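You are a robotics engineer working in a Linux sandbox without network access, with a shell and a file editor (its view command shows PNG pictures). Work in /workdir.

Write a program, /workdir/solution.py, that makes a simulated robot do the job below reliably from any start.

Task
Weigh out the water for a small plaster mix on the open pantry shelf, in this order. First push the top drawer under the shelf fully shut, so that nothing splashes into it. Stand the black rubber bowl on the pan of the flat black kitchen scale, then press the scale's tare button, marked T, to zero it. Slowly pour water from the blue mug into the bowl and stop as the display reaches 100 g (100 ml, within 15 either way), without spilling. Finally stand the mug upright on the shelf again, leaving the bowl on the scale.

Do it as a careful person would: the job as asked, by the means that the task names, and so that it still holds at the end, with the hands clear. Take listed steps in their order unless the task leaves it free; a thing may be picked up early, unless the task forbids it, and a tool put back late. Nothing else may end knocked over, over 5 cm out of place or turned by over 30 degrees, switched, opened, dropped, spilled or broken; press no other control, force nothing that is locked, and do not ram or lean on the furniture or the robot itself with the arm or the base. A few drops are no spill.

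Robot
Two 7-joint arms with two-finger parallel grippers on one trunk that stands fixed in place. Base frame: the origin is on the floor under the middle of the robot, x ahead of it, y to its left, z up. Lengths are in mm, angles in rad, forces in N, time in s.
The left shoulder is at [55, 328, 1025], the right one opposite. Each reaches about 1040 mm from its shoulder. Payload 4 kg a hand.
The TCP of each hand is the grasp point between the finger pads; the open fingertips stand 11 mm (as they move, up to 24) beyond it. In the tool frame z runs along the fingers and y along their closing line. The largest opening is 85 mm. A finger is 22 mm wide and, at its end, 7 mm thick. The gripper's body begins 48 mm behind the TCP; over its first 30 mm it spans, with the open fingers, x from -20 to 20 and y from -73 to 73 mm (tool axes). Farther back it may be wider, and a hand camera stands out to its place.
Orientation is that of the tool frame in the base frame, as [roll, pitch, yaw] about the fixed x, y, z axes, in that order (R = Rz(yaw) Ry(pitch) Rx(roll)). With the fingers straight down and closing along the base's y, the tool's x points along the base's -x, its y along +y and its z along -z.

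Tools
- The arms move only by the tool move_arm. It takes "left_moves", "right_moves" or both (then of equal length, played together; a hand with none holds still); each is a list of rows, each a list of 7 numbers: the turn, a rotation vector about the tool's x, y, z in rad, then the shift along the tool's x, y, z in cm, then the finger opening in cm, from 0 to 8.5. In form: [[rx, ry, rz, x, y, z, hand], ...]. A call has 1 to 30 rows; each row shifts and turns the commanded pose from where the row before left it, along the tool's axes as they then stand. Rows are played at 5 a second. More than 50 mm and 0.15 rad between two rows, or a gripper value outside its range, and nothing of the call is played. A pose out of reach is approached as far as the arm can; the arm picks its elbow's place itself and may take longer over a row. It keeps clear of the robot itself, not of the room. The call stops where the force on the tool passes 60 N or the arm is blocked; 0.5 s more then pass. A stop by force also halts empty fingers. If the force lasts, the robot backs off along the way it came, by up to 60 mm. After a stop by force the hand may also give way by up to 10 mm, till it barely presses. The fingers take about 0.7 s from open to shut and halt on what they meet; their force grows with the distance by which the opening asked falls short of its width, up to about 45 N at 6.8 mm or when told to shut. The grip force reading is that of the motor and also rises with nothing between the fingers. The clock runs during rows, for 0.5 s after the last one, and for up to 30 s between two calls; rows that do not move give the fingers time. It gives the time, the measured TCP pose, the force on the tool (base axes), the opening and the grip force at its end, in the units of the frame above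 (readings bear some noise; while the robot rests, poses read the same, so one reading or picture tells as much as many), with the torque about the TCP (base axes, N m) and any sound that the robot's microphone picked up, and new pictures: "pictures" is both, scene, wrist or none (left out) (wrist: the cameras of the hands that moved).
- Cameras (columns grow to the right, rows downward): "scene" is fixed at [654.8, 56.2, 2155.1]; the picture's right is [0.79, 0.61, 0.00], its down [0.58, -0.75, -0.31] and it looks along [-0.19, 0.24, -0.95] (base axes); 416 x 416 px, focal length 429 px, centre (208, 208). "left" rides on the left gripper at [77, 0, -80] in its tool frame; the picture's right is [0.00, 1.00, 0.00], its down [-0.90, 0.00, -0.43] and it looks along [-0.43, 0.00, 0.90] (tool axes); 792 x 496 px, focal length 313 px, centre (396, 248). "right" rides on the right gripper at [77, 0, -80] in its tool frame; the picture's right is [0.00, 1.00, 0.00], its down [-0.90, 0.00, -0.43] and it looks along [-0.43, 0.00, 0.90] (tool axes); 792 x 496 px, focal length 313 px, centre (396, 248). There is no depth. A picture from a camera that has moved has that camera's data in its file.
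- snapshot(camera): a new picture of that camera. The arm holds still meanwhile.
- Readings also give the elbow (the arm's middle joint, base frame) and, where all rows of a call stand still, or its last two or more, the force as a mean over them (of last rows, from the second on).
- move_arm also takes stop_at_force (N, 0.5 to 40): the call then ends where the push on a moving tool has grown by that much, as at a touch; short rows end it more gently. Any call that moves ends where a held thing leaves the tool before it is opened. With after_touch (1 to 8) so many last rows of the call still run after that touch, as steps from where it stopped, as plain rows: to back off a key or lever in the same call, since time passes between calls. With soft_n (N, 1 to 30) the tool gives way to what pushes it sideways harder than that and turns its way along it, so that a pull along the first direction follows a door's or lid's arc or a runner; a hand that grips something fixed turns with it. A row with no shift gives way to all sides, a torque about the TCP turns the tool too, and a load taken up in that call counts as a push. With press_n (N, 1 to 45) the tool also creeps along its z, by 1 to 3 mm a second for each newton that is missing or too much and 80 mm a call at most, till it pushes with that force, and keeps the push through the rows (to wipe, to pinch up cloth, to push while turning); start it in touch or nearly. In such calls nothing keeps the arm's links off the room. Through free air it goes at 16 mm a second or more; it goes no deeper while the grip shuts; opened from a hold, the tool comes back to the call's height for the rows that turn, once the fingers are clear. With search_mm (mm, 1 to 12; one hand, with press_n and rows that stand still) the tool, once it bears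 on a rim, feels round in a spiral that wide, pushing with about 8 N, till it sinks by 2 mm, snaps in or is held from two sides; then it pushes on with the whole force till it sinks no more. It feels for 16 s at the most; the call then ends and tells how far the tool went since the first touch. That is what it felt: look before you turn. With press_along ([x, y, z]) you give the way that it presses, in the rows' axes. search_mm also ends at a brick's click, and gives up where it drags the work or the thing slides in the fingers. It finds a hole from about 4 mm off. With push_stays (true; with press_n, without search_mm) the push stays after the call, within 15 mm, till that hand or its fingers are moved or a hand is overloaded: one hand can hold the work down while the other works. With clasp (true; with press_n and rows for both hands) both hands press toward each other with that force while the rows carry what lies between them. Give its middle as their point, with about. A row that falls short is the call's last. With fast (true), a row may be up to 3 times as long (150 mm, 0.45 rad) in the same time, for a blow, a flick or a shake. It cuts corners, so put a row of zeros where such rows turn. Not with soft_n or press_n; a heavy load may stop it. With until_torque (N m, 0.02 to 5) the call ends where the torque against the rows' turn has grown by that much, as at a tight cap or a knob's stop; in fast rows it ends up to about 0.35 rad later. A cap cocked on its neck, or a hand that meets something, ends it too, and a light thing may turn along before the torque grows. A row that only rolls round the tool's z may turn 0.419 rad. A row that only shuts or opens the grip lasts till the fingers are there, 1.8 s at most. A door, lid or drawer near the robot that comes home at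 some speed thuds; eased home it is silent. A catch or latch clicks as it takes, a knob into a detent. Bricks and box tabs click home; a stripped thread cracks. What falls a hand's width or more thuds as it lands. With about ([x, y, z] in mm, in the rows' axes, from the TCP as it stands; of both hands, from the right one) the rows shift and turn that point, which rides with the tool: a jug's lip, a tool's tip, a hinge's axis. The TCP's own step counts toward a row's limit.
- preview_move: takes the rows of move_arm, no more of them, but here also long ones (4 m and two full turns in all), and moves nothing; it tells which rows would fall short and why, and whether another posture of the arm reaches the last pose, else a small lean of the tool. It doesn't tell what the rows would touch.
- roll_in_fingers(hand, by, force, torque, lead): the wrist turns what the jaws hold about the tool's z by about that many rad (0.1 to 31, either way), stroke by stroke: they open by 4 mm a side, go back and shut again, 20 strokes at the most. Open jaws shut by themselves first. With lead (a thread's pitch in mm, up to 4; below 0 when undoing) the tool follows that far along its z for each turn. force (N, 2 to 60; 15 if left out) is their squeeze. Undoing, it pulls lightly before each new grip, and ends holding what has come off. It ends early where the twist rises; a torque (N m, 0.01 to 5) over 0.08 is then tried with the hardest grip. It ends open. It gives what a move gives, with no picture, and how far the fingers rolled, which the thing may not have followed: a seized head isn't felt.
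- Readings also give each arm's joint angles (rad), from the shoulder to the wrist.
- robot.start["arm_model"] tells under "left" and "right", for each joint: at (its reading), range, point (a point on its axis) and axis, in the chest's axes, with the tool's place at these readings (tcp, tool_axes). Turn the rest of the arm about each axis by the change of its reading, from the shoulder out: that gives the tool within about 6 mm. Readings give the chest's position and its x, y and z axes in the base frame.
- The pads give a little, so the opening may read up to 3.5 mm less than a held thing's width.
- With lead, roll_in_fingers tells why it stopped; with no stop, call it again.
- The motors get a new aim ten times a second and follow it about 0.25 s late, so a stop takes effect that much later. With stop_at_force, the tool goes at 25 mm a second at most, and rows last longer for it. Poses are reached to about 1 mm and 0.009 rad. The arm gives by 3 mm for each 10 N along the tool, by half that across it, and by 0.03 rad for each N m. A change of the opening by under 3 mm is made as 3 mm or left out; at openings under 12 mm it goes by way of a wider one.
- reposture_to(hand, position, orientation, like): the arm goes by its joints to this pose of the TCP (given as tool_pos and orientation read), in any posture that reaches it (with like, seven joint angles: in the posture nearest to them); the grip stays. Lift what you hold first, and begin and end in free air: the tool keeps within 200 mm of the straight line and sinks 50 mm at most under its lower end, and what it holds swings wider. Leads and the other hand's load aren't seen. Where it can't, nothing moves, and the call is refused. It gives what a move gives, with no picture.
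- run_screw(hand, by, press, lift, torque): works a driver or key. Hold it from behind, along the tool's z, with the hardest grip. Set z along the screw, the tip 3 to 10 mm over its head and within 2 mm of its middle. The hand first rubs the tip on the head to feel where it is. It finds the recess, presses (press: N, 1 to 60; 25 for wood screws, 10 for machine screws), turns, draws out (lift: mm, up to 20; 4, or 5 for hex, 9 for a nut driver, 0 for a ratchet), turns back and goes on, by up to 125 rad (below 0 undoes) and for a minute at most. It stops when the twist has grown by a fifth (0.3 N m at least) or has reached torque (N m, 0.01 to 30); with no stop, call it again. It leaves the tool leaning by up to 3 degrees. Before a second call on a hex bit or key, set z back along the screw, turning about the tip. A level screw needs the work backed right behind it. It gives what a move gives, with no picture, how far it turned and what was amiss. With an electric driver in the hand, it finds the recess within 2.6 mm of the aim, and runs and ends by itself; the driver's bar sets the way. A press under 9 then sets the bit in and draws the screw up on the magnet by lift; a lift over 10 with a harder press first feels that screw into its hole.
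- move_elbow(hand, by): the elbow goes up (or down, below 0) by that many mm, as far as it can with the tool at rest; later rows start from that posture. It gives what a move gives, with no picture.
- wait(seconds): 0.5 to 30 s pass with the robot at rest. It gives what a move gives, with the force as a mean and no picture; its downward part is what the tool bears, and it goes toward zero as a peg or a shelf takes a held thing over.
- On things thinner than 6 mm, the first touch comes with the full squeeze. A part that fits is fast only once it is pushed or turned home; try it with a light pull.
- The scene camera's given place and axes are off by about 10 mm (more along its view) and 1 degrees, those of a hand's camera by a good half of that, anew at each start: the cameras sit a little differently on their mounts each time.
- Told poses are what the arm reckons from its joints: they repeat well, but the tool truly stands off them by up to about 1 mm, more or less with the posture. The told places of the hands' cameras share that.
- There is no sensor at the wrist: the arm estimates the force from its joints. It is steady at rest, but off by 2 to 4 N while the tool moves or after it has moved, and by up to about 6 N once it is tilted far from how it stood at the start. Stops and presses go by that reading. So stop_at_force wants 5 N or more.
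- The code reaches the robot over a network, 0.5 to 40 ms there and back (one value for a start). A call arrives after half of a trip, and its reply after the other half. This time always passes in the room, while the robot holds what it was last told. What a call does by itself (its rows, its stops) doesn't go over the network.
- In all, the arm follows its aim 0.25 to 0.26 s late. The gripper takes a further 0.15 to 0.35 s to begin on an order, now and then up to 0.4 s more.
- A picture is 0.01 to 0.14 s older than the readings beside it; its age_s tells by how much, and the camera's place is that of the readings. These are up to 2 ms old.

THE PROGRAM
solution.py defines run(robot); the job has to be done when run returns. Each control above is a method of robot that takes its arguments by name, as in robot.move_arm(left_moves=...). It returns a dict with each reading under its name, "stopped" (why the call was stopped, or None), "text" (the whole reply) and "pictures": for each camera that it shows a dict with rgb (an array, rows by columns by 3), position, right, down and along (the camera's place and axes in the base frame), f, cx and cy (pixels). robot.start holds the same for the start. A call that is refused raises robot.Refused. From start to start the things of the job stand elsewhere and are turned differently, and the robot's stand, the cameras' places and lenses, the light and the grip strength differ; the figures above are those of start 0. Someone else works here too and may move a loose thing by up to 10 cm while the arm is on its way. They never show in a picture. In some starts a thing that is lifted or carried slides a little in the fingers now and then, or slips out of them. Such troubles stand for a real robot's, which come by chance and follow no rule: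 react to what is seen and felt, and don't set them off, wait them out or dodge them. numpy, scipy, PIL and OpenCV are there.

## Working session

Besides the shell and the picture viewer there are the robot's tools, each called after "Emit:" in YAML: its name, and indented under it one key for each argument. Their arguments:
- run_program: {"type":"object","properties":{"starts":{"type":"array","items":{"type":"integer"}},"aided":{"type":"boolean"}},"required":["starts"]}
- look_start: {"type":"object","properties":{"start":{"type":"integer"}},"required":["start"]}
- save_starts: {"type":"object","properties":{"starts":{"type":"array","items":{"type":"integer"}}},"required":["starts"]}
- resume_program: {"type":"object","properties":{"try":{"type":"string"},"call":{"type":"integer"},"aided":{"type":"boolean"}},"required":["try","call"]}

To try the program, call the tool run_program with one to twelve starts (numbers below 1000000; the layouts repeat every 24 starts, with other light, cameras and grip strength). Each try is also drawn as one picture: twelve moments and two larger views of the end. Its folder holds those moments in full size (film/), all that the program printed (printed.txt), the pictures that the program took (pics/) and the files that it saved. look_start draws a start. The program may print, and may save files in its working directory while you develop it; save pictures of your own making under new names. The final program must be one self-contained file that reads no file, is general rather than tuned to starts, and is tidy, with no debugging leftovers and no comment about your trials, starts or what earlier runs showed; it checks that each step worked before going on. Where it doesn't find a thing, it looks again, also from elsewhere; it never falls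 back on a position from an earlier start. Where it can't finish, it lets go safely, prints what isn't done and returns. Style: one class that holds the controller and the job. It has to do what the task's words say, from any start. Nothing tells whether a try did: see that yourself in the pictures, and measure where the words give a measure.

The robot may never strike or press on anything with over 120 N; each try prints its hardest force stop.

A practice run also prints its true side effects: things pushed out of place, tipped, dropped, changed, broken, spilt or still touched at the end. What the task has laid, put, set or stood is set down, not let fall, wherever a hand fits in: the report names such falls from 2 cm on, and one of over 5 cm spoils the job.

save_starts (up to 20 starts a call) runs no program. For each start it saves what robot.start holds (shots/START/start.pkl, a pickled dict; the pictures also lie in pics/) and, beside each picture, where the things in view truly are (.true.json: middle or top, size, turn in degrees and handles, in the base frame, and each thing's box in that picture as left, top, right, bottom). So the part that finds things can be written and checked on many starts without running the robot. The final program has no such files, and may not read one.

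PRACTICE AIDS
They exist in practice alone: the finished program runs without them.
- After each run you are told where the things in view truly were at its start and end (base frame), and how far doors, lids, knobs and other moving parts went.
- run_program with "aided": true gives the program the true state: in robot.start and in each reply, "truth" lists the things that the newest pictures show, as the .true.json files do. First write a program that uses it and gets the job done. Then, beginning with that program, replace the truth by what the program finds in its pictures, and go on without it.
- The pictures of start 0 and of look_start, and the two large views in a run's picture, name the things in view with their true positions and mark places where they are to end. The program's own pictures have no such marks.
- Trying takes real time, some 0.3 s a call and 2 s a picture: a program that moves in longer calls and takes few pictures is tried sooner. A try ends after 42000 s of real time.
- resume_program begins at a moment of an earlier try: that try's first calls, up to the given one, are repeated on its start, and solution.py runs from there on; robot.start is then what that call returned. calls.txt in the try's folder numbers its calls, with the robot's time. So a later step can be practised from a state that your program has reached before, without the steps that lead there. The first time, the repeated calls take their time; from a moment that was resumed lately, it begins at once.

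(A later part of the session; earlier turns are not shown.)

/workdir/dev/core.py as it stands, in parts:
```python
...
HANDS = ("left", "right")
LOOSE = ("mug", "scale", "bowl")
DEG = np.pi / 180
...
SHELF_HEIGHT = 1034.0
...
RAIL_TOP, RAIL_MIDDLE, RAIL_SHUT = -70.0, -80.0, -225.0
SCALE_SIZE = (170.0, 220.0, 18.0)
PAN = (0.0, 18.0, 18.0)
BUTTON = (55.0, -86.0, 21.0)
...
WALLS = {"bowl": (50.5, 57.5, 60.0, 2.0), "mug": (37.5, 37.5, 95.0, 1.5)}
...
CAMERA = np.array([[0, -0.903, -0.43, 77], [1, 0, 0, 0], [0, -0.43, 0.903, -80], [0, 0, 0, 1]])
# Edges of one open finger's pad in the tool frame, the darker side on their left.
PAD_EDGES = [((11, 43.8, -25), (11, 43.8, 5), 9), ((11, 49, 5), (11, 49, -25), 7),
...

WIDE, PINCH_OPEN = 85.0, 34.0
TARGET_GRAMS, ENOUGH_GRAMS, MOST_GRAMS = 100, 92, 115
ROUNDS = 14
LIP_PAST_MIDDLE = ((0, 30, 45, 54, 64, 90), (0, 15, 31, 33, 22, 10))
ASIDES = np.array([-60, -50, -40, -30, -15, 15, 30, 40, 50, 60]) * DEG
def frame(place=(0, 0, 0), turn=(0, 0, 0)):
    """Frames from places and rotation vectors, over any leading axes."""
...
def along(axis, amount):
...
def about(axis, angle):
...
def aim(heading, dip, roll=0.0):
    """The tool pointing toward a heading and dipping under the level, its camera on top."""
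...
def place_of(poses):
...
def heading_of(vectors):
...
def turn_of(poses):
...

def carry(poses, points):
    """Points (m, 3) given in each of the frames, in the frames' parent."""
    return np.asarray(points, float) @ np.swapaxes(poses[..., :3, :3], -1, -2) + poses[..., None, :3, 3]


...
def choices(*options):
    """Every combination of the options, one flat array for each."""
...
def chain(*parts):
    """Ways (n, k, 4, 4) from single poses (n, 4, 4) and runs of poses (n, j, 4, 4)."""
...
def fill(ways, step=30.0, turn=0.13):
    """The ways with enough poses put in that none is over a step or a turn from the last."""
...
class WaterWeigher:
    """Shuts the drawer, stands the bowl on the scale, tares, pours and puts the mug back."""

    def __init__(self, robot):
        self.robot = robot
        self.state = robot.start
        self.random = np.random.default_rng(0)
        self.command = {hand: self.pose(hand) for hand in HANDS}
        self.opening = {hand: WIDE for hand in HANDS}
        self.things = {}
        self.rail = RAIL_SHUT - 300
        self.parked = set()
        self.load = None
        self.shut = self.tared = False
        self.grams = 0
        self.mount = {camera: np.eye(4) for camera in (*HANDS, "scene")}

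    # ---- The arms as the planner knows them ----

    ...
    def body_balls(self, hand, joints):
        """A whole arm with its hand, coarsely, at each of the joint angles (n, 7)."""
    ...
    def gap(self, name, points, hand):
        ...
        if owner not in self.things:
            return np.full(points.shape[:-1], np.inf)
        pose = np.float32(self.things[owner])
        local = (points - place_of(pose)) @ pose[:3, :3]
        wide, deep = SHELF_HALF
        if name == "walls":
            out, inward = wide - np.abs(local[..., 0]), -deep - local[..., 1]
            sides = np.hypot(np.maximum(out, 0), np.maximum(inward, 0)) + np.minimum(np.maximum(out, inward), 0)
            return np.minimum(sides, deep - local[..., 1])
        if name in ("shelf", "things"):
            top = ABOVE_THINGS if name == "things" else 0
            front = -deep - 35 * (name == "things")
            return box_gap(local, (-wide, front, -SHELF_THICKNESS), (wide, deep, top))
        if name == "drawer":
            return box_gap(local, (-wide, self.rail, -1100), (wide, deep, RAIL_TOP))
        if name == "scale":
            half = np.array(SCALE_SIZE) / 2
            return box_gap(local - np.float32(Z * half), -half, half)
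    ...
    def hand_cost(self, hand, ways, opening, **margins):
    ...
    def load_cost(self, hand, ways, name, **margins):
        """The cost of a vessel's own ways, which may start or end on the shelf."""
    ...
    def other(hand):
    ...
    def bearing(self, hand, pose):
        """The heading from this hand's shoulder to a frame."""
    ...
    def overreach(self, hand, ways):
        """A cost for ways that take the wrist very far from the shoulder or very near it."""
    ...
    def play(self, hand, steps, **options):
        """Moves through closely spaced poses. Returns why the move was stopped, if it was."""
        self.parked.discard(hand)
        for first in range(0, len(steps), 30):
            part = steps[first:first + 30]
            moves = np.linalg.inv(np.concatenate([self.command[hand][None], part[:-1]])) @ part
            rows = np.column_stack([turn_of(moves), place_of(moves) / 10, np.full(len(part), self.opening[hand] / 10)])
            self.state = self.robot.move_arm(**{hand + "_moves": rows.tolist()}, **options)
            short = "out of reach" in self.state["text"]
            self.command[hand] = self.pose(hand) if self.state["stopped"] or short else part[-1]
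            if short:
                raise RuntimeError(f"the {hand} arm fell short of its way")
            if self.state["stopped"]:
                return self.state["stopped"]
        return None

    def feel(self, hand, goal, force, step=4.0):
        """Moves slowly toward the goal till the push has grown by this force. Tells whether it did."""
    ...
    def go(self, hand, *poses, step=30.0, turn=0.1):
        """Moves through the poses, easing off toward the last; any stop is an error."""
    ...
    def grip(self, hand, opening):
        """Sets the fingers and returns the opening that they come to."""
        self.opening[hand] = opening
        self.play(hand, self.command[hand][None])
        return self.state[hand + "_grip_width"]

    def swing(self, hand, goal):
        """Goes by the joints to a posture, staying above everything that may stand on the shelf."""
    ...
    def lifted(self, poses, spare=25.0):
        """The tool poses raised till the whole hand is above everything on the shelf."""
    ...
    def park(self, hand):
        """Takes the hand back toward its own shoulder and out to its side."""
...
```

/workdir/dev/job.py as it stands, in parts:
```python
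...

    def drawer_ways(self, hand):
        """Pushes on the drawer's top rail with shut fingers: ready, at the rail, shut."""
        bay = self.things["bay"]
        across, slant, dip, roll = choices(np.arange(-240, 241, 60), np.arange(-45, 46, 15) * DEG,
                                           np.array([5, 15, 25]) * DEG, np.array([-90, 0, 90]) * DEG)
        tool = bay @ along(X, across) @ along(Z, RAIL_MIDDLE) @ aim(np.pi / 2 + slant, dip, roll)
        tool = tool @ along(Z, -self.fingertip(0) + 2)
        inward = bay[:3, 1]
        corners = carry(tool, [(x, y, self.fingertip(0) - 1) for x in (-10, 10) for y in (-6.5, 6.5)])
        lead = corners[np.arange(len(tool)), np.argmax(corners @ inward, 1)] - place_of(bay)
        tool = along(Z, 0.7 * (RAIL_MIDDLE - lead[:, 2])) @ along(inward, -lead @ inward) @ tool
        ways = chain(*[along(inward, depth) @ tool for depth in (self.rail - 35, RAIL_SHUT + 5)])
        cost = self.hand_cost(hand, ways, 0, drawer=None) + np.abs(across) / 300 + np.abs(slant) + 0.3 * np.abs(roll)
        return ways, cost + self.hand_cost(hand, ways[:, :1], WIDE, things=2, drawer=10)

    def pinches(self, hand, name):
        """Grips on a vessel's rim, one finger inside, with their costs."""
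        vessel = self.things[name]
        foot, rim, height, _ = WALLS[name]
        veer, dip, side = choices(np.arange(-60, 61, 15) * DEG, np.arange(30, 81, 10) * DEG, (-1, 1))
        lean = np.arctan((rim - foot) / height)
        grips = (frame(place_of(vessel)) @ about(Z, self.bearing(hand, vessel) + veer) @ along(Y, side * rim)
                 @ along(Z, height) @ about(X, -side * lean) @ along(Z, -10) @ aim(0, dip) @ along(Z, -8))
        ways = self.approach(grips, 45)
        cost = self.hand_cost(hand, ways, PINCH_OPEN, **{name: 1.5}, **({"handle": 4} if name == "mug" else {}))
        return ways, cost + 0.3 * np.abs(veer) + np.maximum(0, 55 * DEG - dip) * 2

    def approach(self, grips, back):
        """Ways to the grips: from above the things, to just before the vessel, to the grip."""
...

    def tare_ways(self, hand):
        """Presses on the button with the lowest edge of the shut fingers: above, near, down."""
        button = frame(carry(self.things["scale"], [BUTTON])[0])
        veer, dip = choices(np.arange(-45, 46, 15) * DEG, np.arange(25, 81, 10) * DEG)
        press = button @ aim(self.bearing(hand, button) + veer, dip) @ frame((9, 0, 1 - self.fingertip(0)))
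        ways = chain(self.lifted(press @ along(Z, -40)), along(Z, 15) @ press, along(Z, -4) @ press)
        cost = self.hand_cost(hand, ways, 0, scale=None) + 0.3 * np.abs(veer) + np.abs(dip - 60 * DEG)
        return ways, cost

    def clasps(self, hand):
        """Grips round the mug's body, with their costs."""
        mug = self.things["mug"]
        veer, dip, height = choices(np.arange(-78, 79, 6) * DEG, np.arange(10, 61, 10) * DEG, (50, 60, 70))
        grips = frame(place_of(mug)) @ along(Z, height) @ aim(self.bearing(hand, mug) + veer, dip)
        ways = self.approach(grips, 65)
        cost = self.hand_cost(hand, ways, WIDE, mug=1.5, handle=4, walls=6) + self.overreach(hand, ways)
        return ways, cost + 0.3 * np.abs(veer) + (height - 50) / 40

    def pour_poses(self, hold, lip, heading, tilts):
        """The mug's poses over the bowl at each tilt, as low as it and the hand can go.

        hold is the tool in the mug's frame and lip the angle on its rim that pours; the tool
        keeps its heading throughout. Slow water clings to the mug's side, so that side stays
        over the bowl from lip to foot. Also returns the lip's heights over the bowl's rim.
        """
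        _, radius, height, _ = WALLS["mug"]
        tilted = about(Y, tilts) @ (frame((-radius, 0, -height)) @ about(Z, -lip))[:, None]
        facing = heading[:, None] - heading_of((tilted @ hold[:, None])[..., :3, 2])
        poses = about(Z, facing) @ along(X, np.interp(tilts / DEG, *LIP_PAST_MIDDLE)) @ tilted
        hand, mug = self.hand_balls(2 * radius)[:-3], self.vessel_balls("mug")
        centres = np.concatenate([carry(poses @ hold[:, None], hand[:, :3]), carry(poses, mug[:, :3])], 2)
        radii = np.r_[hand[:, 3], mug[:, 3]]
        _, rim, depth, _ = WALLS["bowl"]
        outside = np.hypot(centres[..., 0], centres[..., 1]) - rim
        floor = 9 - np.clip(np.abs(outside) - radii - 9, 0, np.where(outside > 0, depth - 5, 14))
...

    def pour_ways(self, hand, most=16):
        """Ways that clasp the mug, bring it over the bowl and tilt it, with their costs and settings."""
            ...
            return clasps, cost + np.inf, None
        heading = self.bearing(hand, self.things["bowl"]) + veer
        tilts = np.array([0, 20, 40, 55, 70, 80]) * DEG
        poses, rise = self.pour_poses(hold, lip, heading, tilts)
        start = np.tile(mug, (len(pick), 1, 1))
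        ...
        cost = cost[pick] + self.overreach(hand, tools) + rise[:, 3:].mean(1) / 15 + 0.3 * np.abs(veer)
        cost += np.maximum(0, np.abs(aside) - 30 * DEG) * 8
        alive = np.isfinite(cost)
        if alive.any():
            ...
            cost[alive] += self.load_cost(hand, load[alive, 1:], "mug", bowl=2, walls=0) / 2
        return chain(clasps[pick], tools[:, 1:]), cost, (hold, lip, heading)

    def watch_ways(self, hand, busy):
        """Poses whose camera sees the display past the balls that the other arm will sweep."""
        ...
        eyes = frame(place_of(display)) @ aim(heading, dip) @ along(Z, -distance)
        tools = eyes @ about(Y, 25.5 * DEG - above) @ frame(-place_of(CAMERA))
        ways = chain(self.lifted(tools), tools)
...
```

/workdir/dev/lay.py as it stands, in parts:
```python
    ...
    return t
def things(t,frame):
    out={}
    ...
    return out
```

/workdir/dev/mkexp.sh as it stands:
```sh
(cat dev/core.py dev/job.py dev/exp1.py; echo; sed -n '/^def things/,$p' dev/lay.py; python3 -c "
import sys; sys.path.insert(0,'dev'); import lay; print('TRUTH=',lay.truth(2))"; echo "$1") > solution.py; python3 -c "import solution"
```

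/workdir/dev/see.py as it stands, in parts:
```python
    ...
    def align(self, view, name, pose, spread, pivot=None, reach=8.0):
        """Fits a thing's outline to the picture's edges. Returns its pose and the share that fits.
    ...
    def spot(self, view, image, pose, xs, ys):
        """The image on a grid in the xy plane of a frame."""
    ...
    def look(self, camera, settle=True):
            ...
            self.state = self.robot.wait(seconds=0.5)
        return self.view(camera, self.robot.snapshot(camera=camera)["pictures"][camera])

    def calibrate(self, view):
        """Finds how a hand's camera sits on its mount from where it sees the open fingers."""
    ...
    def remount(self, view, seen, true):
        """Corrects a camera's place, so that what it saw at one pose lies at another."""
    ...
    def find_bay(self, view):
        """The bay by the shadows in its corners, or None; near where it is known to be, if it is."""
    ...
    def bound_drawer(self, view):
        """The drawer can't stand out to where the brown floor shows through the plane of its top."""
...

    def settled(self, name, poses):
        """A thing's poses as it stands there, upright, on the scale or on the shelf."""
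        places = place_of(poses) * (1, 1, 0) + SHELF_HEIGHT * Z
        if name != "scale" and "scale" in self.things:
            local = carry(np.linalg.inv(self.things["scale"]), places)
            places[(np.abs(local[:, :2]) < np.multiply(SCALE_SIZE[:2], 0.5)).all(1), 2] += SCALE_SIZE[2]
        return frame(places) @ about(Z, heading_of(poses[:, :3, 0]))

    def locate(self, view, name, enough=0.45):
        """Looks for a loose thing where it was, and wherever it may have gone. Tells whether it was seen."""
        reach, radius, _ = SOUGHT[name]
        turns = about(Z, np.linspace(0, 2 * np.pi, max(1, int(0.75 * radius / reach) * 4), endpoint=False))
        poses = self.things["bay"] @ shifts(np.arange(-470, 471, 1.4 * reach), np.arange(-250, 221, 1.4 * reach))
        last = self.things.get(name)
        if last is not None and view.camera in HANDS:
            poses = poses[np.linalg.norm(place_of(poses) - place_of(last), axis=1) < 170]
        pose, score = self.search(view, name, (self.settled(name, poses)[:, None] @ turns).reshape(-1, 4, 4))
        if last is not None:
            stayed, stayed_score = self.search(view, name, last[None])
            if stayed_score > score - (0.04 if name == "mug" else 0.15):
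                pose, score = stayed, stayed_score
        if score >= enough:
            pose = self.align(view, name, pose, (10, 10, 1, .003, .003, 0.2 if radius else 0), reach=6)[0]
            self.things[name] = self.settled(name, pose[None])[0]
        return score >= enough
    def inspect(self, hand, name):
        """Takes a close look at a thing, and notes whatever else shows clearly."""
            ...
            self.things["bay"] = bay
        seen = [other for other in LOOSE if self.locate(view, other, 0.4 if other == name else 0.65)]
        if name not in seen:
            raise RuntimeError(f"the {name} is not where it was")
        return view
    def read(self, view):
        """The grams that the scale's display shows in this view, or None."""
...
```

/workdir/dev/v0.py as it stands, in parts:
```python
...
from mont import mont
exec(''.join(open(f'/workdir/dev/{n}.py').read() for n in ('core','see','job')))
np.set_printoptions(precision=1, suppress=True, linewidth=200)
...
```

```bash
cd /workdir/dev; cp core.py core_v1.py; cp see.py see_v1.py; cp job.py job_v1.py
python3 - <<'E'
import re
def sub(f, a, b, n=1):
    s=open(f).read(); assert s.count(a)>=1, (f,a); assert n==0 or s.count(a)==n,(f,a,s.count(a)); open(f,'w').write(s.replace(a,b))
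# core
sub('core.py','''WIDE, PINCH_OPEN = 85.0, 34.0
TARGET_GRAMS, ENOUGH_GRAMS, MOST_GRAMS = 100, 92, 115
ROUNDS = 14
''','''WIDE = 85.0
# For taking each vessel: the fingers' opening, how far back they start, and the widths of a good hold.
GRIPS = {"bowl": (34.0, 45.0, (2.5, 12.0)), "mug": (WIDE, 65.0, (72.0, 82.0))}
# Falling water weighs on the pan, so the display stands a little over what stays in the bowl.
STOP_GRAMS, ENOUGH_GRAMS, MOST_GRAMS = 102, 90, 115
ROUNDS = 16
''')
sub('core.py','''        self.rail = RAIL_SHUT - 300
        self.parked = set()
        self.load = None
        self.shut = self.tared = False
        self.grams = 0
''','''        self.rail = RAIL_SHUT - 300
        self.wall_doubt = 40.0
        self.parked = set()
        self.exits = {}
        self.load = None
        self.shut = self.tared = self.poured = False
        self.grams = self.setbacks = 0
''')
sub('core.py','''            return np.minimum(sides, deep - local[..., 1])
''','''            return np.minimum(sides, deep - local[..., 1]) - self.wall_doubt
''')
sub('core.py','''def carry(poses, points):''','''def upright(poses, height=SHELF_HEIGHT):
    """The frames set upright at a height, keeping their places in plan and their headings."""
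    return along(Z, height) @ frame(place_of(poses) * (1, 1, 0)) @ about(Z, heading_of(poses[..., :3, 0]))


def carry(poses, points):''')
sub('core.py','''            if self.state["stopped"]:
                return self.state["stopped"]
''','''            if "left the tool" in self.state["text"]:
                self.load, self.exits[hand] = None, ()
                raise RuntimeError("the vessel slipped from the fingers")
            if self.state["stopped"]:
                return self.state["stopped"]
''')
# see
s=open('see.py').read()
a=s.index('    def settled('); b=s.index('    def locate(')
s=s[:a]+'''    def settled(self, name, poses):
        """A thing's poses as it rests there: on the shelf, on the scale, or a bowl leaning on the scale's edge."""
        poses = upright(poses)
        if name == "scale" or "scale" not in self.things:
            return poses
        scale, foot, half = self.things["scale"], WALLS[name][0], np.multiply(SCALE_SIZE, 0.5)
        local = carry(np.linalg.inv(scale), place_of(poses)) * (1, 1, 0)
        outward = (local - local.clip(-half, half)) @ scale[:3, :3].T
        away = np.linalg.norm(outward, axis=1)
        lean = np.arctan(SCALE_SIZE[2] / (away + foot)) * ((away > 0) & (away < foot - 6) & (name == "bowl"))
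        places = place_of(poses) + np.outer(np.where(away > 0, foot * np.sin(lean), SCALE_SIZE[2]), Z)
        return frame(places, np.cross(Z, outward) * (lean / (away + 1e-9))[:, None]) @ frame(turn=turn_of(poses))

'''+s[b:]
open('see.py','w').write(s)
sub('see.py','''    def locate(self, view, name, enough=0.45):
        """Looks for a loose thing where it was, and wherever it may have gone. Tells whether it was seen."""''','''    def locate(self, view, name, enough, within=np.inf):
        """Looks for a loose thing where it was, and wherever it may have gone. Tells whether it was seen."""''')
sub('see.py','''        if last is not None and view.camera in HANDS:
            poses = poses[np.linalg.norm(place_of(poses) - place_of(last), axis=1) < 170]
''','''        if last is not None:
            poses = poses[np.linalg.norm(place_of(poses) - place_of(last), axis=1) < within]
''')
sub('see.py','''                pose, score = stayed, stayed_score
''','''                pose, score = stayed, stayed_score
            if view.camera == "scene" and np.linalg.norm(place_of(pose) - place_of(last)) < 20:
                return score >= enough
''')
sub('see.py','''self.locate(view, other, 0.4 if other == name else 0.65)]''','''self.locate(view, other, 0.4 if other == name else 0.65, 170)]''')
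# job
sub('job.py','''    def drawer_ways(self, hand):''','''    def lookout_ways(self, hand):
        """Poses whose camera sees the whole shelf and the floor before the drawer."""
        across, out, height, veer = choices(np.arange(-300, 301, 75), (-450, -400, -350), (340, 400, 460),
                                            np.arange(-30, 31, 15) * DEG)
        eyes = self.things["bay"] @ frame(np.transpose([across, out, height])) @ aim(np.pi / 2 + veer, 58 * DEG)
        ways = chain(eyes @ about(Y, CAMERA_DIP) @ frame(-place_of(CAMERA)))
        cost = np.abs(across + 100 * (1 if hand == "left" else -1)) / 150 + np.abs(out + 400) / 100 + np.abs(veer)
        return ways, cost + np.abs(height - 400) / 100 + self.hand_cost(hand, ways, WIDE, walls=30)

    def drawer_ways(self, hand):''')
sub('core.py','''# Edges of one open''','''CAMERA_DIP = 25.5 * DEG
# Edges of one open''')
sub('job.py','25.5 * DEG - above','CAMERA_DIP - above')
s=open('job.py').read()
a=s.index('    def pinches('); b=s.index('    def tare_ways(')
s=s[:a]+'''    def approach(self, grips, name):
        """Ways to grips on a vessel: from above the things, to just before the vessel, to the grip."""
        before = grips @ along(Z, -GRIPS[name][1])
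        return chain(self.lifted(before @ along(Z, -45)), before, grips)

    def pinches(self, hand):
        """Grips on the bowl's rim, one finger inside, with their costs."""
        bowl = self.things["bowl"]
        foot, rim, height, _ = WALLS["bowl"]
        veer, dip, side = choices(np.arange(-60, 61, 15) * DEG, np.arange(30, 81, 10) * DEG, (-1, 1))
        lean = np.arctan((rim - foot) / height)
        grips = (bowl @ about(Z, self.bearing(hand, bowl) + veer - heading_of(bowl[:3, 0])) @ along(Y, side * rim)
                 @ along(Z, height) @ about(X, -side * lean) @ along(Z, -10) @ aim(0, dip) @ along(Z, -8))
        ways = self.approach(grips, "bowl")
        cost = self.hand_cost(hand, ways, GRIPS["bowl"][0], bowl=1.5) + self.overreach(hand, ways)
        return ways, cost + 0.3 * np.abs(veer) + np.maximum(0, 55 * DEG - dip) * 2

    def move_ways(self, hand, name, grips, cost, ends):
        """Ways that take a vessel by one of the grips, carry it low to one of the ends and leave it there.

        Also returns their costs and their ends.
        """
        vessel = self.things[name]
        pick, end = np.int32(choices(np.argsort(cost)[:24], range(len(ends))))
        start, end = np.tile(vessel, (len(pick), 1, 1)), ends[end]
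        level = np.maximum(vessel[2, 3], end[:, 2, 3]) + 15
        load = chain(start, along(Z, level - vessel[2, 3]) @ start, along(Z, level - end[:, 2, 3]) @ end, end)
        tools = load @ (np.linalg.inv(vessel) @ grips[pick, -1])[:, None]
        tools = chain(tools, self.approach(tools[:, -1], name)[:, 1::-1])
        cost = cost[pick] + self.overreach(hand, tools)
        alive = np.isfinite(cost)
        if alive.any():
            cost[alive] += self.hand_cost(hand, tools[alive], GRIPS[name][0], **{name: None, "handle": None}) / 2
            cost[alive] += self.load_cost(hand, load[alive, 1:3], name, walls=0, scale=3) / 2
        return chain(grips[pick], tools[:, 1:]), cost, end

    def bowl_ways(self, hand):
        bowl, pan = self.things["bowl"], self.things["scale"] @ frame(PAN)
        turn = heading_of(bowl[:3, 0]) + self.bearing(hand, pan) - self.bearing(hand, bowl)
        ends = frame(place_of(pan)) @ about(Z, turn + np.arange(-45, 46, 15) * DEG)
        return self.move_ways(hand, "bowl", *self.pinches(hand), ends)

'''+s[b:]
open('job.py','w').write(s)
sub('job.py','self.approach(grips, 65)','self.approach(grips, "mug")')
sub('job.py','''    def pour_poses(self, hold, lip, heading, tilts):''','''    def pour_poses(self, hold, aside, heading, tilts):''')
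sub('job.py','''        hold is the tool in the mug's frame and lip the angle on its rim that pours; the tool
        keeps its heading throughout. Slow water clings to the mug's side, so that side stays
        over the bowl from lip to foot. Also returns the lip's heights over the bowl's rim.
        """
        _, radius, height, _ = WALLS["mug"]
''','''        hold is the tool in the mug's frame; the lip that pours lies aside of the tool's line, and
        the tool keeps its heading throughout. Slow water clings to the mug's side, so that side
        stays over the bowl from lip to foot. Also returns the lip's heights over the bowl's rim.
        """
        _, radius, height, _ = WALLS["mug"]
        lip = heading_of(hold[:, :3, 2]) + aside
''')
s=open('job.py').read()
a=s.index('    def pour_ways('); b=s.index('        heading = self.bearing(hand, self.things["bowl"]) + veer')
s=s[:a]+'''    def pour_ways(self, hand):
        """Ways that clasp the mug, bring it over the bowl and tilt it, with their costs and settings."""
        mug = self.things["mug"]
        clasps, cost = self.clasps(hand)
        ranks = np.linspace(0, 1, 16) ** 1.5 * max(0, np.isfinite(cost).sum() - 1) * 0.9
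        pick, aside, veer = choices(np.argsort(cost)[np.unique(np.int32(ranks))], ASIDES, np.arange(-45, 46, 15) * DEG)
        pick = np.int32(pick)
        hold = np.linalg.inv(mug) @ clasps[pick, -1]
        free = np.cos(heading_of(hold[:, :3, 2]) + aside) < np.cos(55 * DEG)
'''+s[b:]
open('job.py','w').write(s)
sub('job.py','self.pour_poses(hold, lip, heading, tilts)','self.pour_poses(hold, aside, heading, tilts)')
sub('job.py','''        cost += np.maximum(0, np.abs(aside) - 30 * DEG) * 8
''','''        cost += np.where(free, np.maximum(0, np.abs(aside) - 30 * DEG) * 8, np.inf)
''')
sub('job.py','cost, (hold, lip, heading)','cost, aside, heading')
E
cat > seq.py <<'E'

    # ---- Handling things ----

    def choose(self, ways_for, hands=HANDS, from_here=False):
        """The best plan for any of the hands, or None. After setbacks other plans get their chance."""
        plans = []
        for hand in hands:
            ways, cost, *settings = ways_for(hand)
            total, index, track = self.plan(hand, ways, cost + self.setbacks * self.random.random(len(cost)), from_here)
            if np.isfinite(total):
                plans.append(SimpleNamespace(total=total, hand=hand, way=ways[index], track=track,
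                                             settings=[setting[index] for setting in settings]))
        return min(plans, key=lambda plan: plan.total, default=None)

    def reach(self, plan, what):
        """Brings the hand to the beginning of a plan's way."""
        if plan is None:
            raise RuntimeError(f"no way to {what}")
        self.swing(plan.hand, plan.track[0])
        self.go(plan.hand, plan.way[0])

    def close_in(self, plan, ways_for, name, opening, point=(0, 0, 0)):
        """Brings the hand to just before a point on a thing, following it if it is moved meanwhile."""
        self.reach(plan, f"the {name}")
        hand = plan.hand
        self.grip(hand, opening)
        for _ in range(3):
            self.inspect(hand, name)
            plan = self.choose(ways_for, [hand], from_here=True)
            if plan is None:
                break
            self.go(hand, plan.way[0])
            self.exits[hand] = plan.way[:1]
            if self.feel(hand, plan.way[1], 12, step=10):
                break
            before = self.things[name]
            self.inspect(hand, name)
            shift = carry(self.things[name], [point])[0] - carry(before, [point])[0]
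            if np.linalg.norm(shift) < 9 and np.linalg.norm(turn_of(np.linalg.inv(before) @ self.things[name])) < 0.2:
                plan.way[1:4] = frame(shift) @ plan.way[1:4]
                self.go(hand, plan.way[1])
                self.exits[hand] = plan.way[1::-1]
                return plan
            self.go(hand, *self.exits.pop(hand))
        raise RuntimeError(f"can't close in on the {name} from here")

    def take(self, plan, name):
        """Goes on to the plan's grip and shuts the fingers on the vessel."""
        hand, (least, most) = plan.hand, GRIPS[name][2]
        if self.feel(hand, plan.way[2], 10, step=8):
            raise RuntimeError(f"the fingers ran against the {name}")
        if not least < self.grip(hand, 0) < most:
            self.grip(hand, GRIPS[name][0])
            raise RuntimeError(f"the fingers missed the {name}")
        home = self.things[name]
        self.load = SimpleNamespace(hand=hand, name=name, hold=np.linalg.inv(home) @ plan.way[2], trail=[home])

    def load_pose(self):
        return self.command[self.load.hand] @ np.linalg.inv(self.load.hold)

    def move_load(self, *poses, step=12.0):
        """Takes the held vessel through poses of its own."""
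        self.go(self.load.hand, *(np.array(poses) @ self.load.hold), step=step, turn=0.05)
        self.things[self.load.name] = poses[-1]

    def lift_load(self, *poses):
        """Lifts the held vessel gently and carries it on, noting the way back."""
        for pose in poses:
            self.move_load(pose, step=5.0 if len(self.load.trail) == 1 else 12.0)
            self.load.trail.append(pose)

    def gauge(self, freedom=1.0):
        """Sees how the mug lies in the fingers now; freedom tells how far it is taken to have turned."""
        load = self.load
        tool = self.pose(load.hand)
        view = self.look(load.hand, settle=False)
        mug = tool @ np.linalg.inv(load.hold)
        mug, share = self.align(view, "mug", mug, (4, 2, 4, *np.multiply((.01, .04, .01), freedom)), tool)
        if share > 0.15:
            load.hold = np.linalg.inv(mug) @ tool

    def set_down(self, spot):
        """Lowers the held vessel till it stands, and lets go."""
        hand, name = self.load.hand, self.load.name
        self.move_load(along(Z, 15) @ spot)
        goal = along(Z, -30) @ spot @ self.load.hold
        for _ in range(4):
            height = self.load_pose()[2, 3]
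            if not self.feel(hand, goal, 6, step=3) or self.load_pose()[2, 3] < spot[2, 3] + 4:
                break
            if height - self.load_pose()[2, 3] < 1.5:
                break
        self.things[name] = self.settled(name, self.load_pose()[None])[0]
        self.load = None
        self.exits[hand] = self.approach(self.command[hand][None], name)[0, 1::-1]
        self.grip(hand, GRIPS[name][0])

    def put_back(self):
        """Stands the held vessel where it was taken from."""
        load = self.load
        if self.state[load.hand + "_grip_width"] < GRIPS[load.name][2][0]:
            self.load, self.exits[load.hand] = None, ()
            return
        if load.name == "mug" and self.tilt() > 10 * DEG:
            self.tilt_to(0.0, 2 * DEG)
        for pose in load.trail[:0:-1]:
            self.move_load(pose)
            if load.name == "mug":
                self.gauge()
        self.set_down(load.trail[0])

    def back_off(self, hand):
        """Leaves the way the hand came, or straight up, and opens it."""
        exits = self.exits.pop(hand, ())
        self.go(hand, *(exits if len(exits) else [self.lifted(self.command[hand])]), step=15)
        if self.opening[hand] != WIDE:
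            self.grip(hand, WIDE)

    def withdraw(self):
        """Puts back whatever is held and parks both hands."""
        if self.load:
            self.put_back()
        busy = [hand for hand in HANDS if hand not in self.parked]
        for hand in busy:
            self.back_off(hand)
        for hand in busy:
            self.park(hand)

    # ---- Finding the things ----

    def look_round(self):
        """Views of the whole shelf from the hands."""
        views = []
        for hand in HANDS:
            plan = self.choose(self.lookout_ways, [hand])
            if plan:
                self.reach(plan, "a lookout")
                views.append(self.look(hand))
                self.park(hand)
        return views

    def get_bearings(self):
        """Calibrates the hands' cameras and finds the bay roughly."""
        views = {camera: self.view(camera, picture) for camera, picture in self.state["pictures"].items()}
        bay = self.find_bay(views["scene"])
        for hand in HANDS:
            self.calibrate(views[hand])
        for hand in HANDS:
            self.go(hand, self.lifted(self.command[hand], 50))
            if bay is None:
                self.go(hand, along(Z, 150) @ self.command[hand] @ about(Y, -20 * DEG))
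                bay = self.find_bay(self.look(hand))
        if bay is None:
            raise RuntimeError("the pantry shelf is not to be seen")
        self.things["bay"] = upright(bay)

    def measure_bay(self):
        """Places the bay exactly, and sees how far the drawer may stand out."""
        views = self.look_round()
        bays = [bay for bay in map(self.find_bay, views) if bay is not None]
        if not bays:
            raise RuntimeError("the hands don't see the pantry shelf")
        self.things["bay"], self.wall_doubt = upright(np.mean(bays, 0)), 0.0
        for view in views:
            self.bound_drawer(view)

    def survey(self):
        """Finds the loose things from the fixed camera, and from the hands those that don't show there."""
        view = self.look("scene")
        bay = self.find_bay(view)
        if bay is not None:
            self.remount(view, bay, self.things["bay"])
            self.bound_drawer(view)
        missing = [name for name in LOOSE if not self.locate(view, name, 0.2 if name == "mug" else 0.45)]
        for view in self.look_round() if missing else ():
            missing = [name for name in missing if not self.locate(view, name, 0.4)]
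        if missing:
            raise RuntimeError("not to be found: " + ", ".join(missing))

    # ---- The steps of the job ----

    def shut_drawer(self):
        plan = self.choose(self.drawer_ways)
        self.reach(plan, "the drawer")
        hand, (ready, home), inward = plan.hand, plan.way, self.things["bay"][:3, 1]
        self.grip(hand, 0)
        self.exits[hand] = [ready]
        for force in (12, 12, 20, 20, 30, 40, 40, 40):
            stopped = self.feel(hand, along(inward, 30) @ home, force, step=5)
            short = (place_of(home) - place_of(self.pose(hand))) @ inward
            if not stopped:
                raise RuntimeError("the fingers missed the drawer")
            if short < 20 and ("click" in self.state["text"] or force == 40):
                self.shut, self.rail = True, RAIL_SHUT
                return
        raise RuntimeError("the drawer does not go in")

    def bowl_on_pan(self):
        return np.linalg.norm(place_of(self.things["bowl"]) - carry(self.things["scale"], [PAN])[0]) < 15

    def place_bowl(self):
        plan = self.close_in(self.choose(self.bowl_ways), self.bowl_ways, "bowl", GRIPS["bowl"][0])
        if self.bowl_on_pan():
            return
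        self.take(plan, "bowl")
        self.tared = self.grams > 0
        self.lift_load(*(plan.way[3:5] @ np.linalg.inv(self.load.hold)))
        self.locate(self.look(plan.hand), "scale", 0.45, 170)
        self.set_down(frame(carry(self.things["scale"], [PAN])[0], turn_of(plan.settings[0])))
        self.back_off(plan.hand)
        self.inspect(plan.hand, "bowl")

    def tare(self):
        plan = self.close_in(self.choose(self.tare_ways), self.tare_ways, "scale", 0, BUTTON)
        if not self.bowl_on_pan():
            return
        for force in (8, 14, 22, 40):
            self.feel(plan.hand, along(Z, -0.3 * force) @ plan.way[2], force, step=2)
            clicked = "click" in self.state["text"]
            self.go(plan.hand, plan.way[1])
            if clicked:
                break
        self.back_off(plan.hand)
        grams = self.read(self.inspect(plan.hand, "scale"))
        self.tared = clicked if grams is None else grams == 0
        if not self.tared:
            raise RuntimeError("the scale is not zeroed")

    def post_watch(self, plan):
        """Sets the free hand where its camera sees the display all through the pour."""
        eye = self.other(plan.hand)
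        mugs = fill(plan.way[None, 3:])[0, ::2] @ np.linalg.inv(plan.way[2]) @ self.things["mug"]
        middles = carry(mugs, [(0, 0, 25), (0, 0, 70), (55, 0, 55)]).reshape(-1, 3)
        busy = np.vstack([self.body_balls(plan.hand, plan.track[len(plan.track) // 4::3]),
                          np.column_stack([middles, np.tile([48, 48, 30], len(mugs))])])
        watch = self.choose(lambda hand: self.watch_ways(hand, busy), [eye])
        self.reach(watch, "watch the display")
        self.go(eye, watch.way[1])
        self.exits[eye] = watch.way[:1]
        return eye

    def weigh(self, eye):
        for _ in range(3):
            grams = self.read(self.look(eye, settle=False))
            if grams is not None:
                return grams
        raise RuntimeError("the display can't be read")

    def tilt(self):
        return np.arccos(min(1, self.load_pose()[2, 2]))

    def tilt_to(self, tilt, pace):
        """Tilts the mug over the bowl, by at most this angle in each row."""
        load = self.load
        tilts = np.linspace(self.tilt(), tilt, int(abs(tilt - self.tilt()) / pace) + 2)[1:]
        self.move_load(*self.pour_poses(load.hold[None], load.aside, load.heading[None], tilts)[0][0])

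    def trickle(self, eye):
        """Tilts the mug step by step, each step worth fewer grams, till the display reaches the mark."""
        while self.grams < STOP_GRAMS:
            tilt = self.tilt()
            if tilt > 95 * DEG:
                raise RuntimeError("the mug has run dry")
            grams_per_rad = min((WALLS["mug"][1] - WALLS["mug"][3]) ** 3 * np.pi / 1000 / np.cos(tilt) ** 2, 370)
            more = np.clip(0.45 * (STOP_GRAMS + 2 - self.grams), 5, 17) / grams_per_rad
            self.gauge(freedom=0)
            self.tilt_to(tilt + more, more / 3.5)
            self.grams = max(self.grams, self.weigh(eye))

    def pour(self):
        plan = self.close_in(self.choose(self.pour_ways), self.pour_ways, "mug", WIDE)
        self.take(plan, "mug")
        self.load.aside, self.load.heading = plan.settings
        eye = self.post_watch(plan)
        grams = self.read(self.inspect(eye, "scale"))
        if grams is None or not self.bowl_on_pan():
            raise RuntimeError("the scale is not ready for pouring")
        if grams and not self.grams:
            self.tared = False
            raise RuntimeError("the scale is not zeroed")
        self.grams = grams
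        if self.grams < ENOUGH_GRAMS:
            self.lift_load(along(Z, 15) @ plan.way[3] @ np.linalg.inv(self.load.hold))
            self.gauge()
            self.lift_load(along(Z, 15) @ plan.way[4] @ np.linalg.inv(plan.way[2]) @ self.load.trail[0])
            self.gauge()
            self.tilt_to(12 * DEG, 2 * DEG)
        while self.grams < ENOUGH_GRAMS:
            self.trickle(eye)
            self.tilt_to(self.tilt() - 14 * DEG, 2 * DEG)
            self.state = self.robot.wait(seconds=2)
            self.grams = self.weigh(eye)
        self.poured = True

    def undone(self):
        """The steps that remain, in their order."""
        placed = "bowl" in self.things and "scale" in self.things and self.bowl_on_pan()
        steps = [(self.shut, "shut the drawer", self.shut_drawer), (placed, "stand the bowl on the scale", self.place_bowl),
                 (self.tared, "tare the scale", self.tare), (self.poured, "pour 100 g of water", self.pour)]
        return {what: step for done, what, step in steps if not done}

    def attempt(self, *actions):
        """Does the actions in turn. Tells whether all went well."""
        try:
            for action in actions:
                action()
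        except (RuntimeError, self.robot.Refused) as error:
            print("setback:", error)
            self.setbacks += 1
            return False
        return True

    def run(self):
        if self.attempt(self.get_bearings):
            for _ in range(ROUNDS):
                if self.wall_doubt and not self.attempt(self.withdraw, self.measure_bay):
                    continue
                if self.attempt(self.withdraw, self.survey):
                    steps = list(self.undone().values())
                    if not steps:
                        break
                    self.attempt(steps[0])
            self.attempt(self.withdraw)
        for what in self.undone():
            print("not done:", what)
        print(f"the display last showed {self.grams} g")


def run(robot):
    WaterWeigher(robot).run()
E
cat > tail.py <<'E'


# ======== DEV ========
import time as _t, pickle as _p, traceback as _tb
np.set_printoptions(precision=1, suppress=True, linewidth=220)
_T0 = _t.time(); _TRUTH = {}; _N = [0]; _W = WaterWeigher
def _log(w, *a): print(f"[{_t.time()-_T0:5.0f}|{w.state['time']:5.1f}]", *a, flush=True)
def _true(): 
    try: return _things(_TRUTH, frame)
    except Exception: return {}
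def _err(w, name):
    T = _true()
    if name not in T or name not in w.things: return ''
    d = place_of(w.things[name]) - place_of(T[name]); y = np.degrees((heading_of(w.things[name][:3, 0]) - heading_of(T[name][:3, 0]) + np.pi) % (2 * np.pi) - np.pi)
    if 'bay' in T: d = d @ T['bay'][:3, :3]
    return f'err {d}' + (f' {y:.1f}deg' if name != 'bowl' else '')
def _rel(w, pose): return (np.linalg.inv(w.things['bay']) @ pose)[:3, 3] if 'bay' in w.things else pose[:3, 3]
def _wrap(name, after=None, before=None):
    f = getattr(_W, name)
    def g(self, *a, **k):
        if before: before(self, *a, **k)
        r = f(self, *a, **k)
        if after: after(self, r, *a, **k)
        return r
    setattr(_W, name, g)
class _Tap:
    def __init__(s, r): s.r = r; s.start = r.start; s.Refused = r.Refused; s.note(r.start)
    def note(s, r):
        for t in r.get('truth') or []: _TRUTH[t['name']] = t
        return r
    def __getattr__(s, n): return lambda **k: s.note(getattr(s.r, n)(**k))
def _view(w, v, camera, picture):
    _N[0] += 1; v.n = _N[0]
    st = {k: x for k, x in w.state.items() if k not in ('pictures', 'truth')}
    pic = dict(picture); pic['rgb'] = cv2.imencode('.png', np.ascontiguousarray(picture['rgb']))[1]
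    _p.dump(dict(camera=camera, picture=pic, state=st, things=dict(w.things), mount=dict(w.mount), truth=dict(_TRUTH), load=w.load and dict(vars(w.load)), rail=w.rail, model=w.robot.start['arm_model']), open(f'view{v.n:03d}.pkl', 'wb'))
_wrap('view', _view)
_S = {}
_wrap('search', lambda w, r, v, name, poses: _S.__setitem__(name, _S.get(name, ()) + (round(float(r[1]), 2),)))
_wrap('align', lambda w, r, v, name, *a, **k: _S.__setitem__(name + 'q', round(float(r[1]), 2)))
_wrap('locate', lambda w, r, v, name, *a: _log(w, f'  v{v.n} {v.camera} {name} {r} {_S.pop(name, None)} q{_S.pop(name + "q", None)}', _rel(w, w.things[name]) if r else '', _err(w, name) if r else ''))
def _fb(w, r, v):
    T = _true(); d = None
    if r is not None and 'bay' in T: d = np.linalg.inv(T['bay']) @ r; d = np.r_[d[:3, 3], np.degrees(turn_of(d))]
    _log(w, f'  v{v.n} {v.camera} bay', _S.pop('bay', None), _S.pop('bayq', None), d)
_wrap('find_bay', _fb)
_wrap('bound_drawer', lambda w, r, v: w.shut or _log(w, f'  v{v.n} rail', w.rail))
_wrap('inspect', lambda w, r, *a: _log(w, '  bay', _S.pop('bayq', None), _err(w, 'bay')))
_wrap('calibrate', lambda w, r, v: _log(w, '  mount', v.camera, place_of(w.mount[v.camera]), np.degrees(turn_of(w.mount[v.camera])), _S.pop('padsq', None)))
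_wrap('read', lambda w, r, v: _log(w, f'  v{v.n} READ', r, _S.pop('display', None), f'tilt {np.degrees(w.tilt()):.1f}' if w.load else ''))
def _feel(w, r, hand, goal, force, step=4):
    s = w.state; _log(w, '  feel', hand, force, r, _rel(w, w.pose(hand)), 'to go', np.linalg.norm(place_of(goal) - place_of(w.pose(hand))).round(1), 'F', s[hand + '_ft_force'], [l for l in s['text'].split('\n') if 'heard' in l])
_wrap('feel', _feel)
_wrap('grip', lambda w, r, hand, o: o or _log(w, '  grip', hand, r, w.state[hand + '_grip_force']))
def _choose(w, r, f, hands=HANDS, from_here=False):
    if r is None: return _log(w, 'PLAN', f.__name__, None)
    T = r.way[min(2, len(r.way) - 1)]; z = T[:3, 2]
    _log(w, 'PLAN', f.__name__, r.hand, f'{r.total:.1f}', _rel(w, T), f"veer {np.degrees((heading_of(z) - w.bearing(r.hand, T) + np.pi) % (2 * np.pi) - np.pi):.0f} dip {np.degrees(np.arcsin(-z[2])):.0f}", [round(np.degrees(s)) for s in r.settings if np.ndim(s) == 0])
_wrap('choose', _choose)
def _gauge(w, r, freedom=1):
    d = _S['hold'] @ np.linalg.inv(w.load.hold); e = ''
    if 'mug' in _TRUTH:
        m = w.pose(w.load.hand) @ np.linalg.inv(w.load.hold); e = carry(m, [(19, 0, 47.5)])[0] - _TRUTH['mug']['centre'], _TRUTH['mug']['tilt'], round(np.degrees(np.arccos(min(1, m[2, 2]))), 1)
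    _log(w, f'  v{_N[0]} gauge', _S.pop('mugq', None), place_of(d), np.degrees(turn_of(d)), 'w', w.state[w.load.hand + '_grip_width'], e)
_wrap('gauge', _gauge, lambda w, freedom=1: _S.__setitem__('hold', w.load.hold))
for _n in ('shut_drawer', 'place_bowl', 'tare', 'pour', 'put_back', 'survey', 'measure_bay'):
    _wrap(_n, None, lambda w, n=_n: _log(w, '==', n))
def _play(w, r, hand, steps, **k):
    h = [l for l in w.state['text'].split('\n') if 'heard' in l]
    if h and not k: _log(w, '  HEARD', h)
_wrap('play', _play)
def run(robot):
    w = _W(_Tap(robot))
    #HOOK
    w.run(); _log(w, 'END', 'setbacks', w.setbacks)
E
cat > build.py <<'E'
import sys
# usage: build.py final | dev [hook code]
src=''.join(open(f'/workdir/dev/{n}.py').read() for n in ('core','see','job','seq'))
if sys.argv[1]=='dev':
    lay=open('/workdir/dev/lay.py').read(); lay=lay[lay.index('def things'):].replace('def things','def _things')
    src+=open('/workdir/dev/tail.py').read().replace('#HOOK','\n    '.join(sys.argv[2:]))+lay
compile(src,'solution.py','exec')
open('/workdir/solution.py','w').write(src); print(len(src.splitlines()),'lines')
E
python3 build.py dev; sed -i "s/('core','see','job')/('core','see','job','seq')/" v0.py
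```

```text
1349 lines
```

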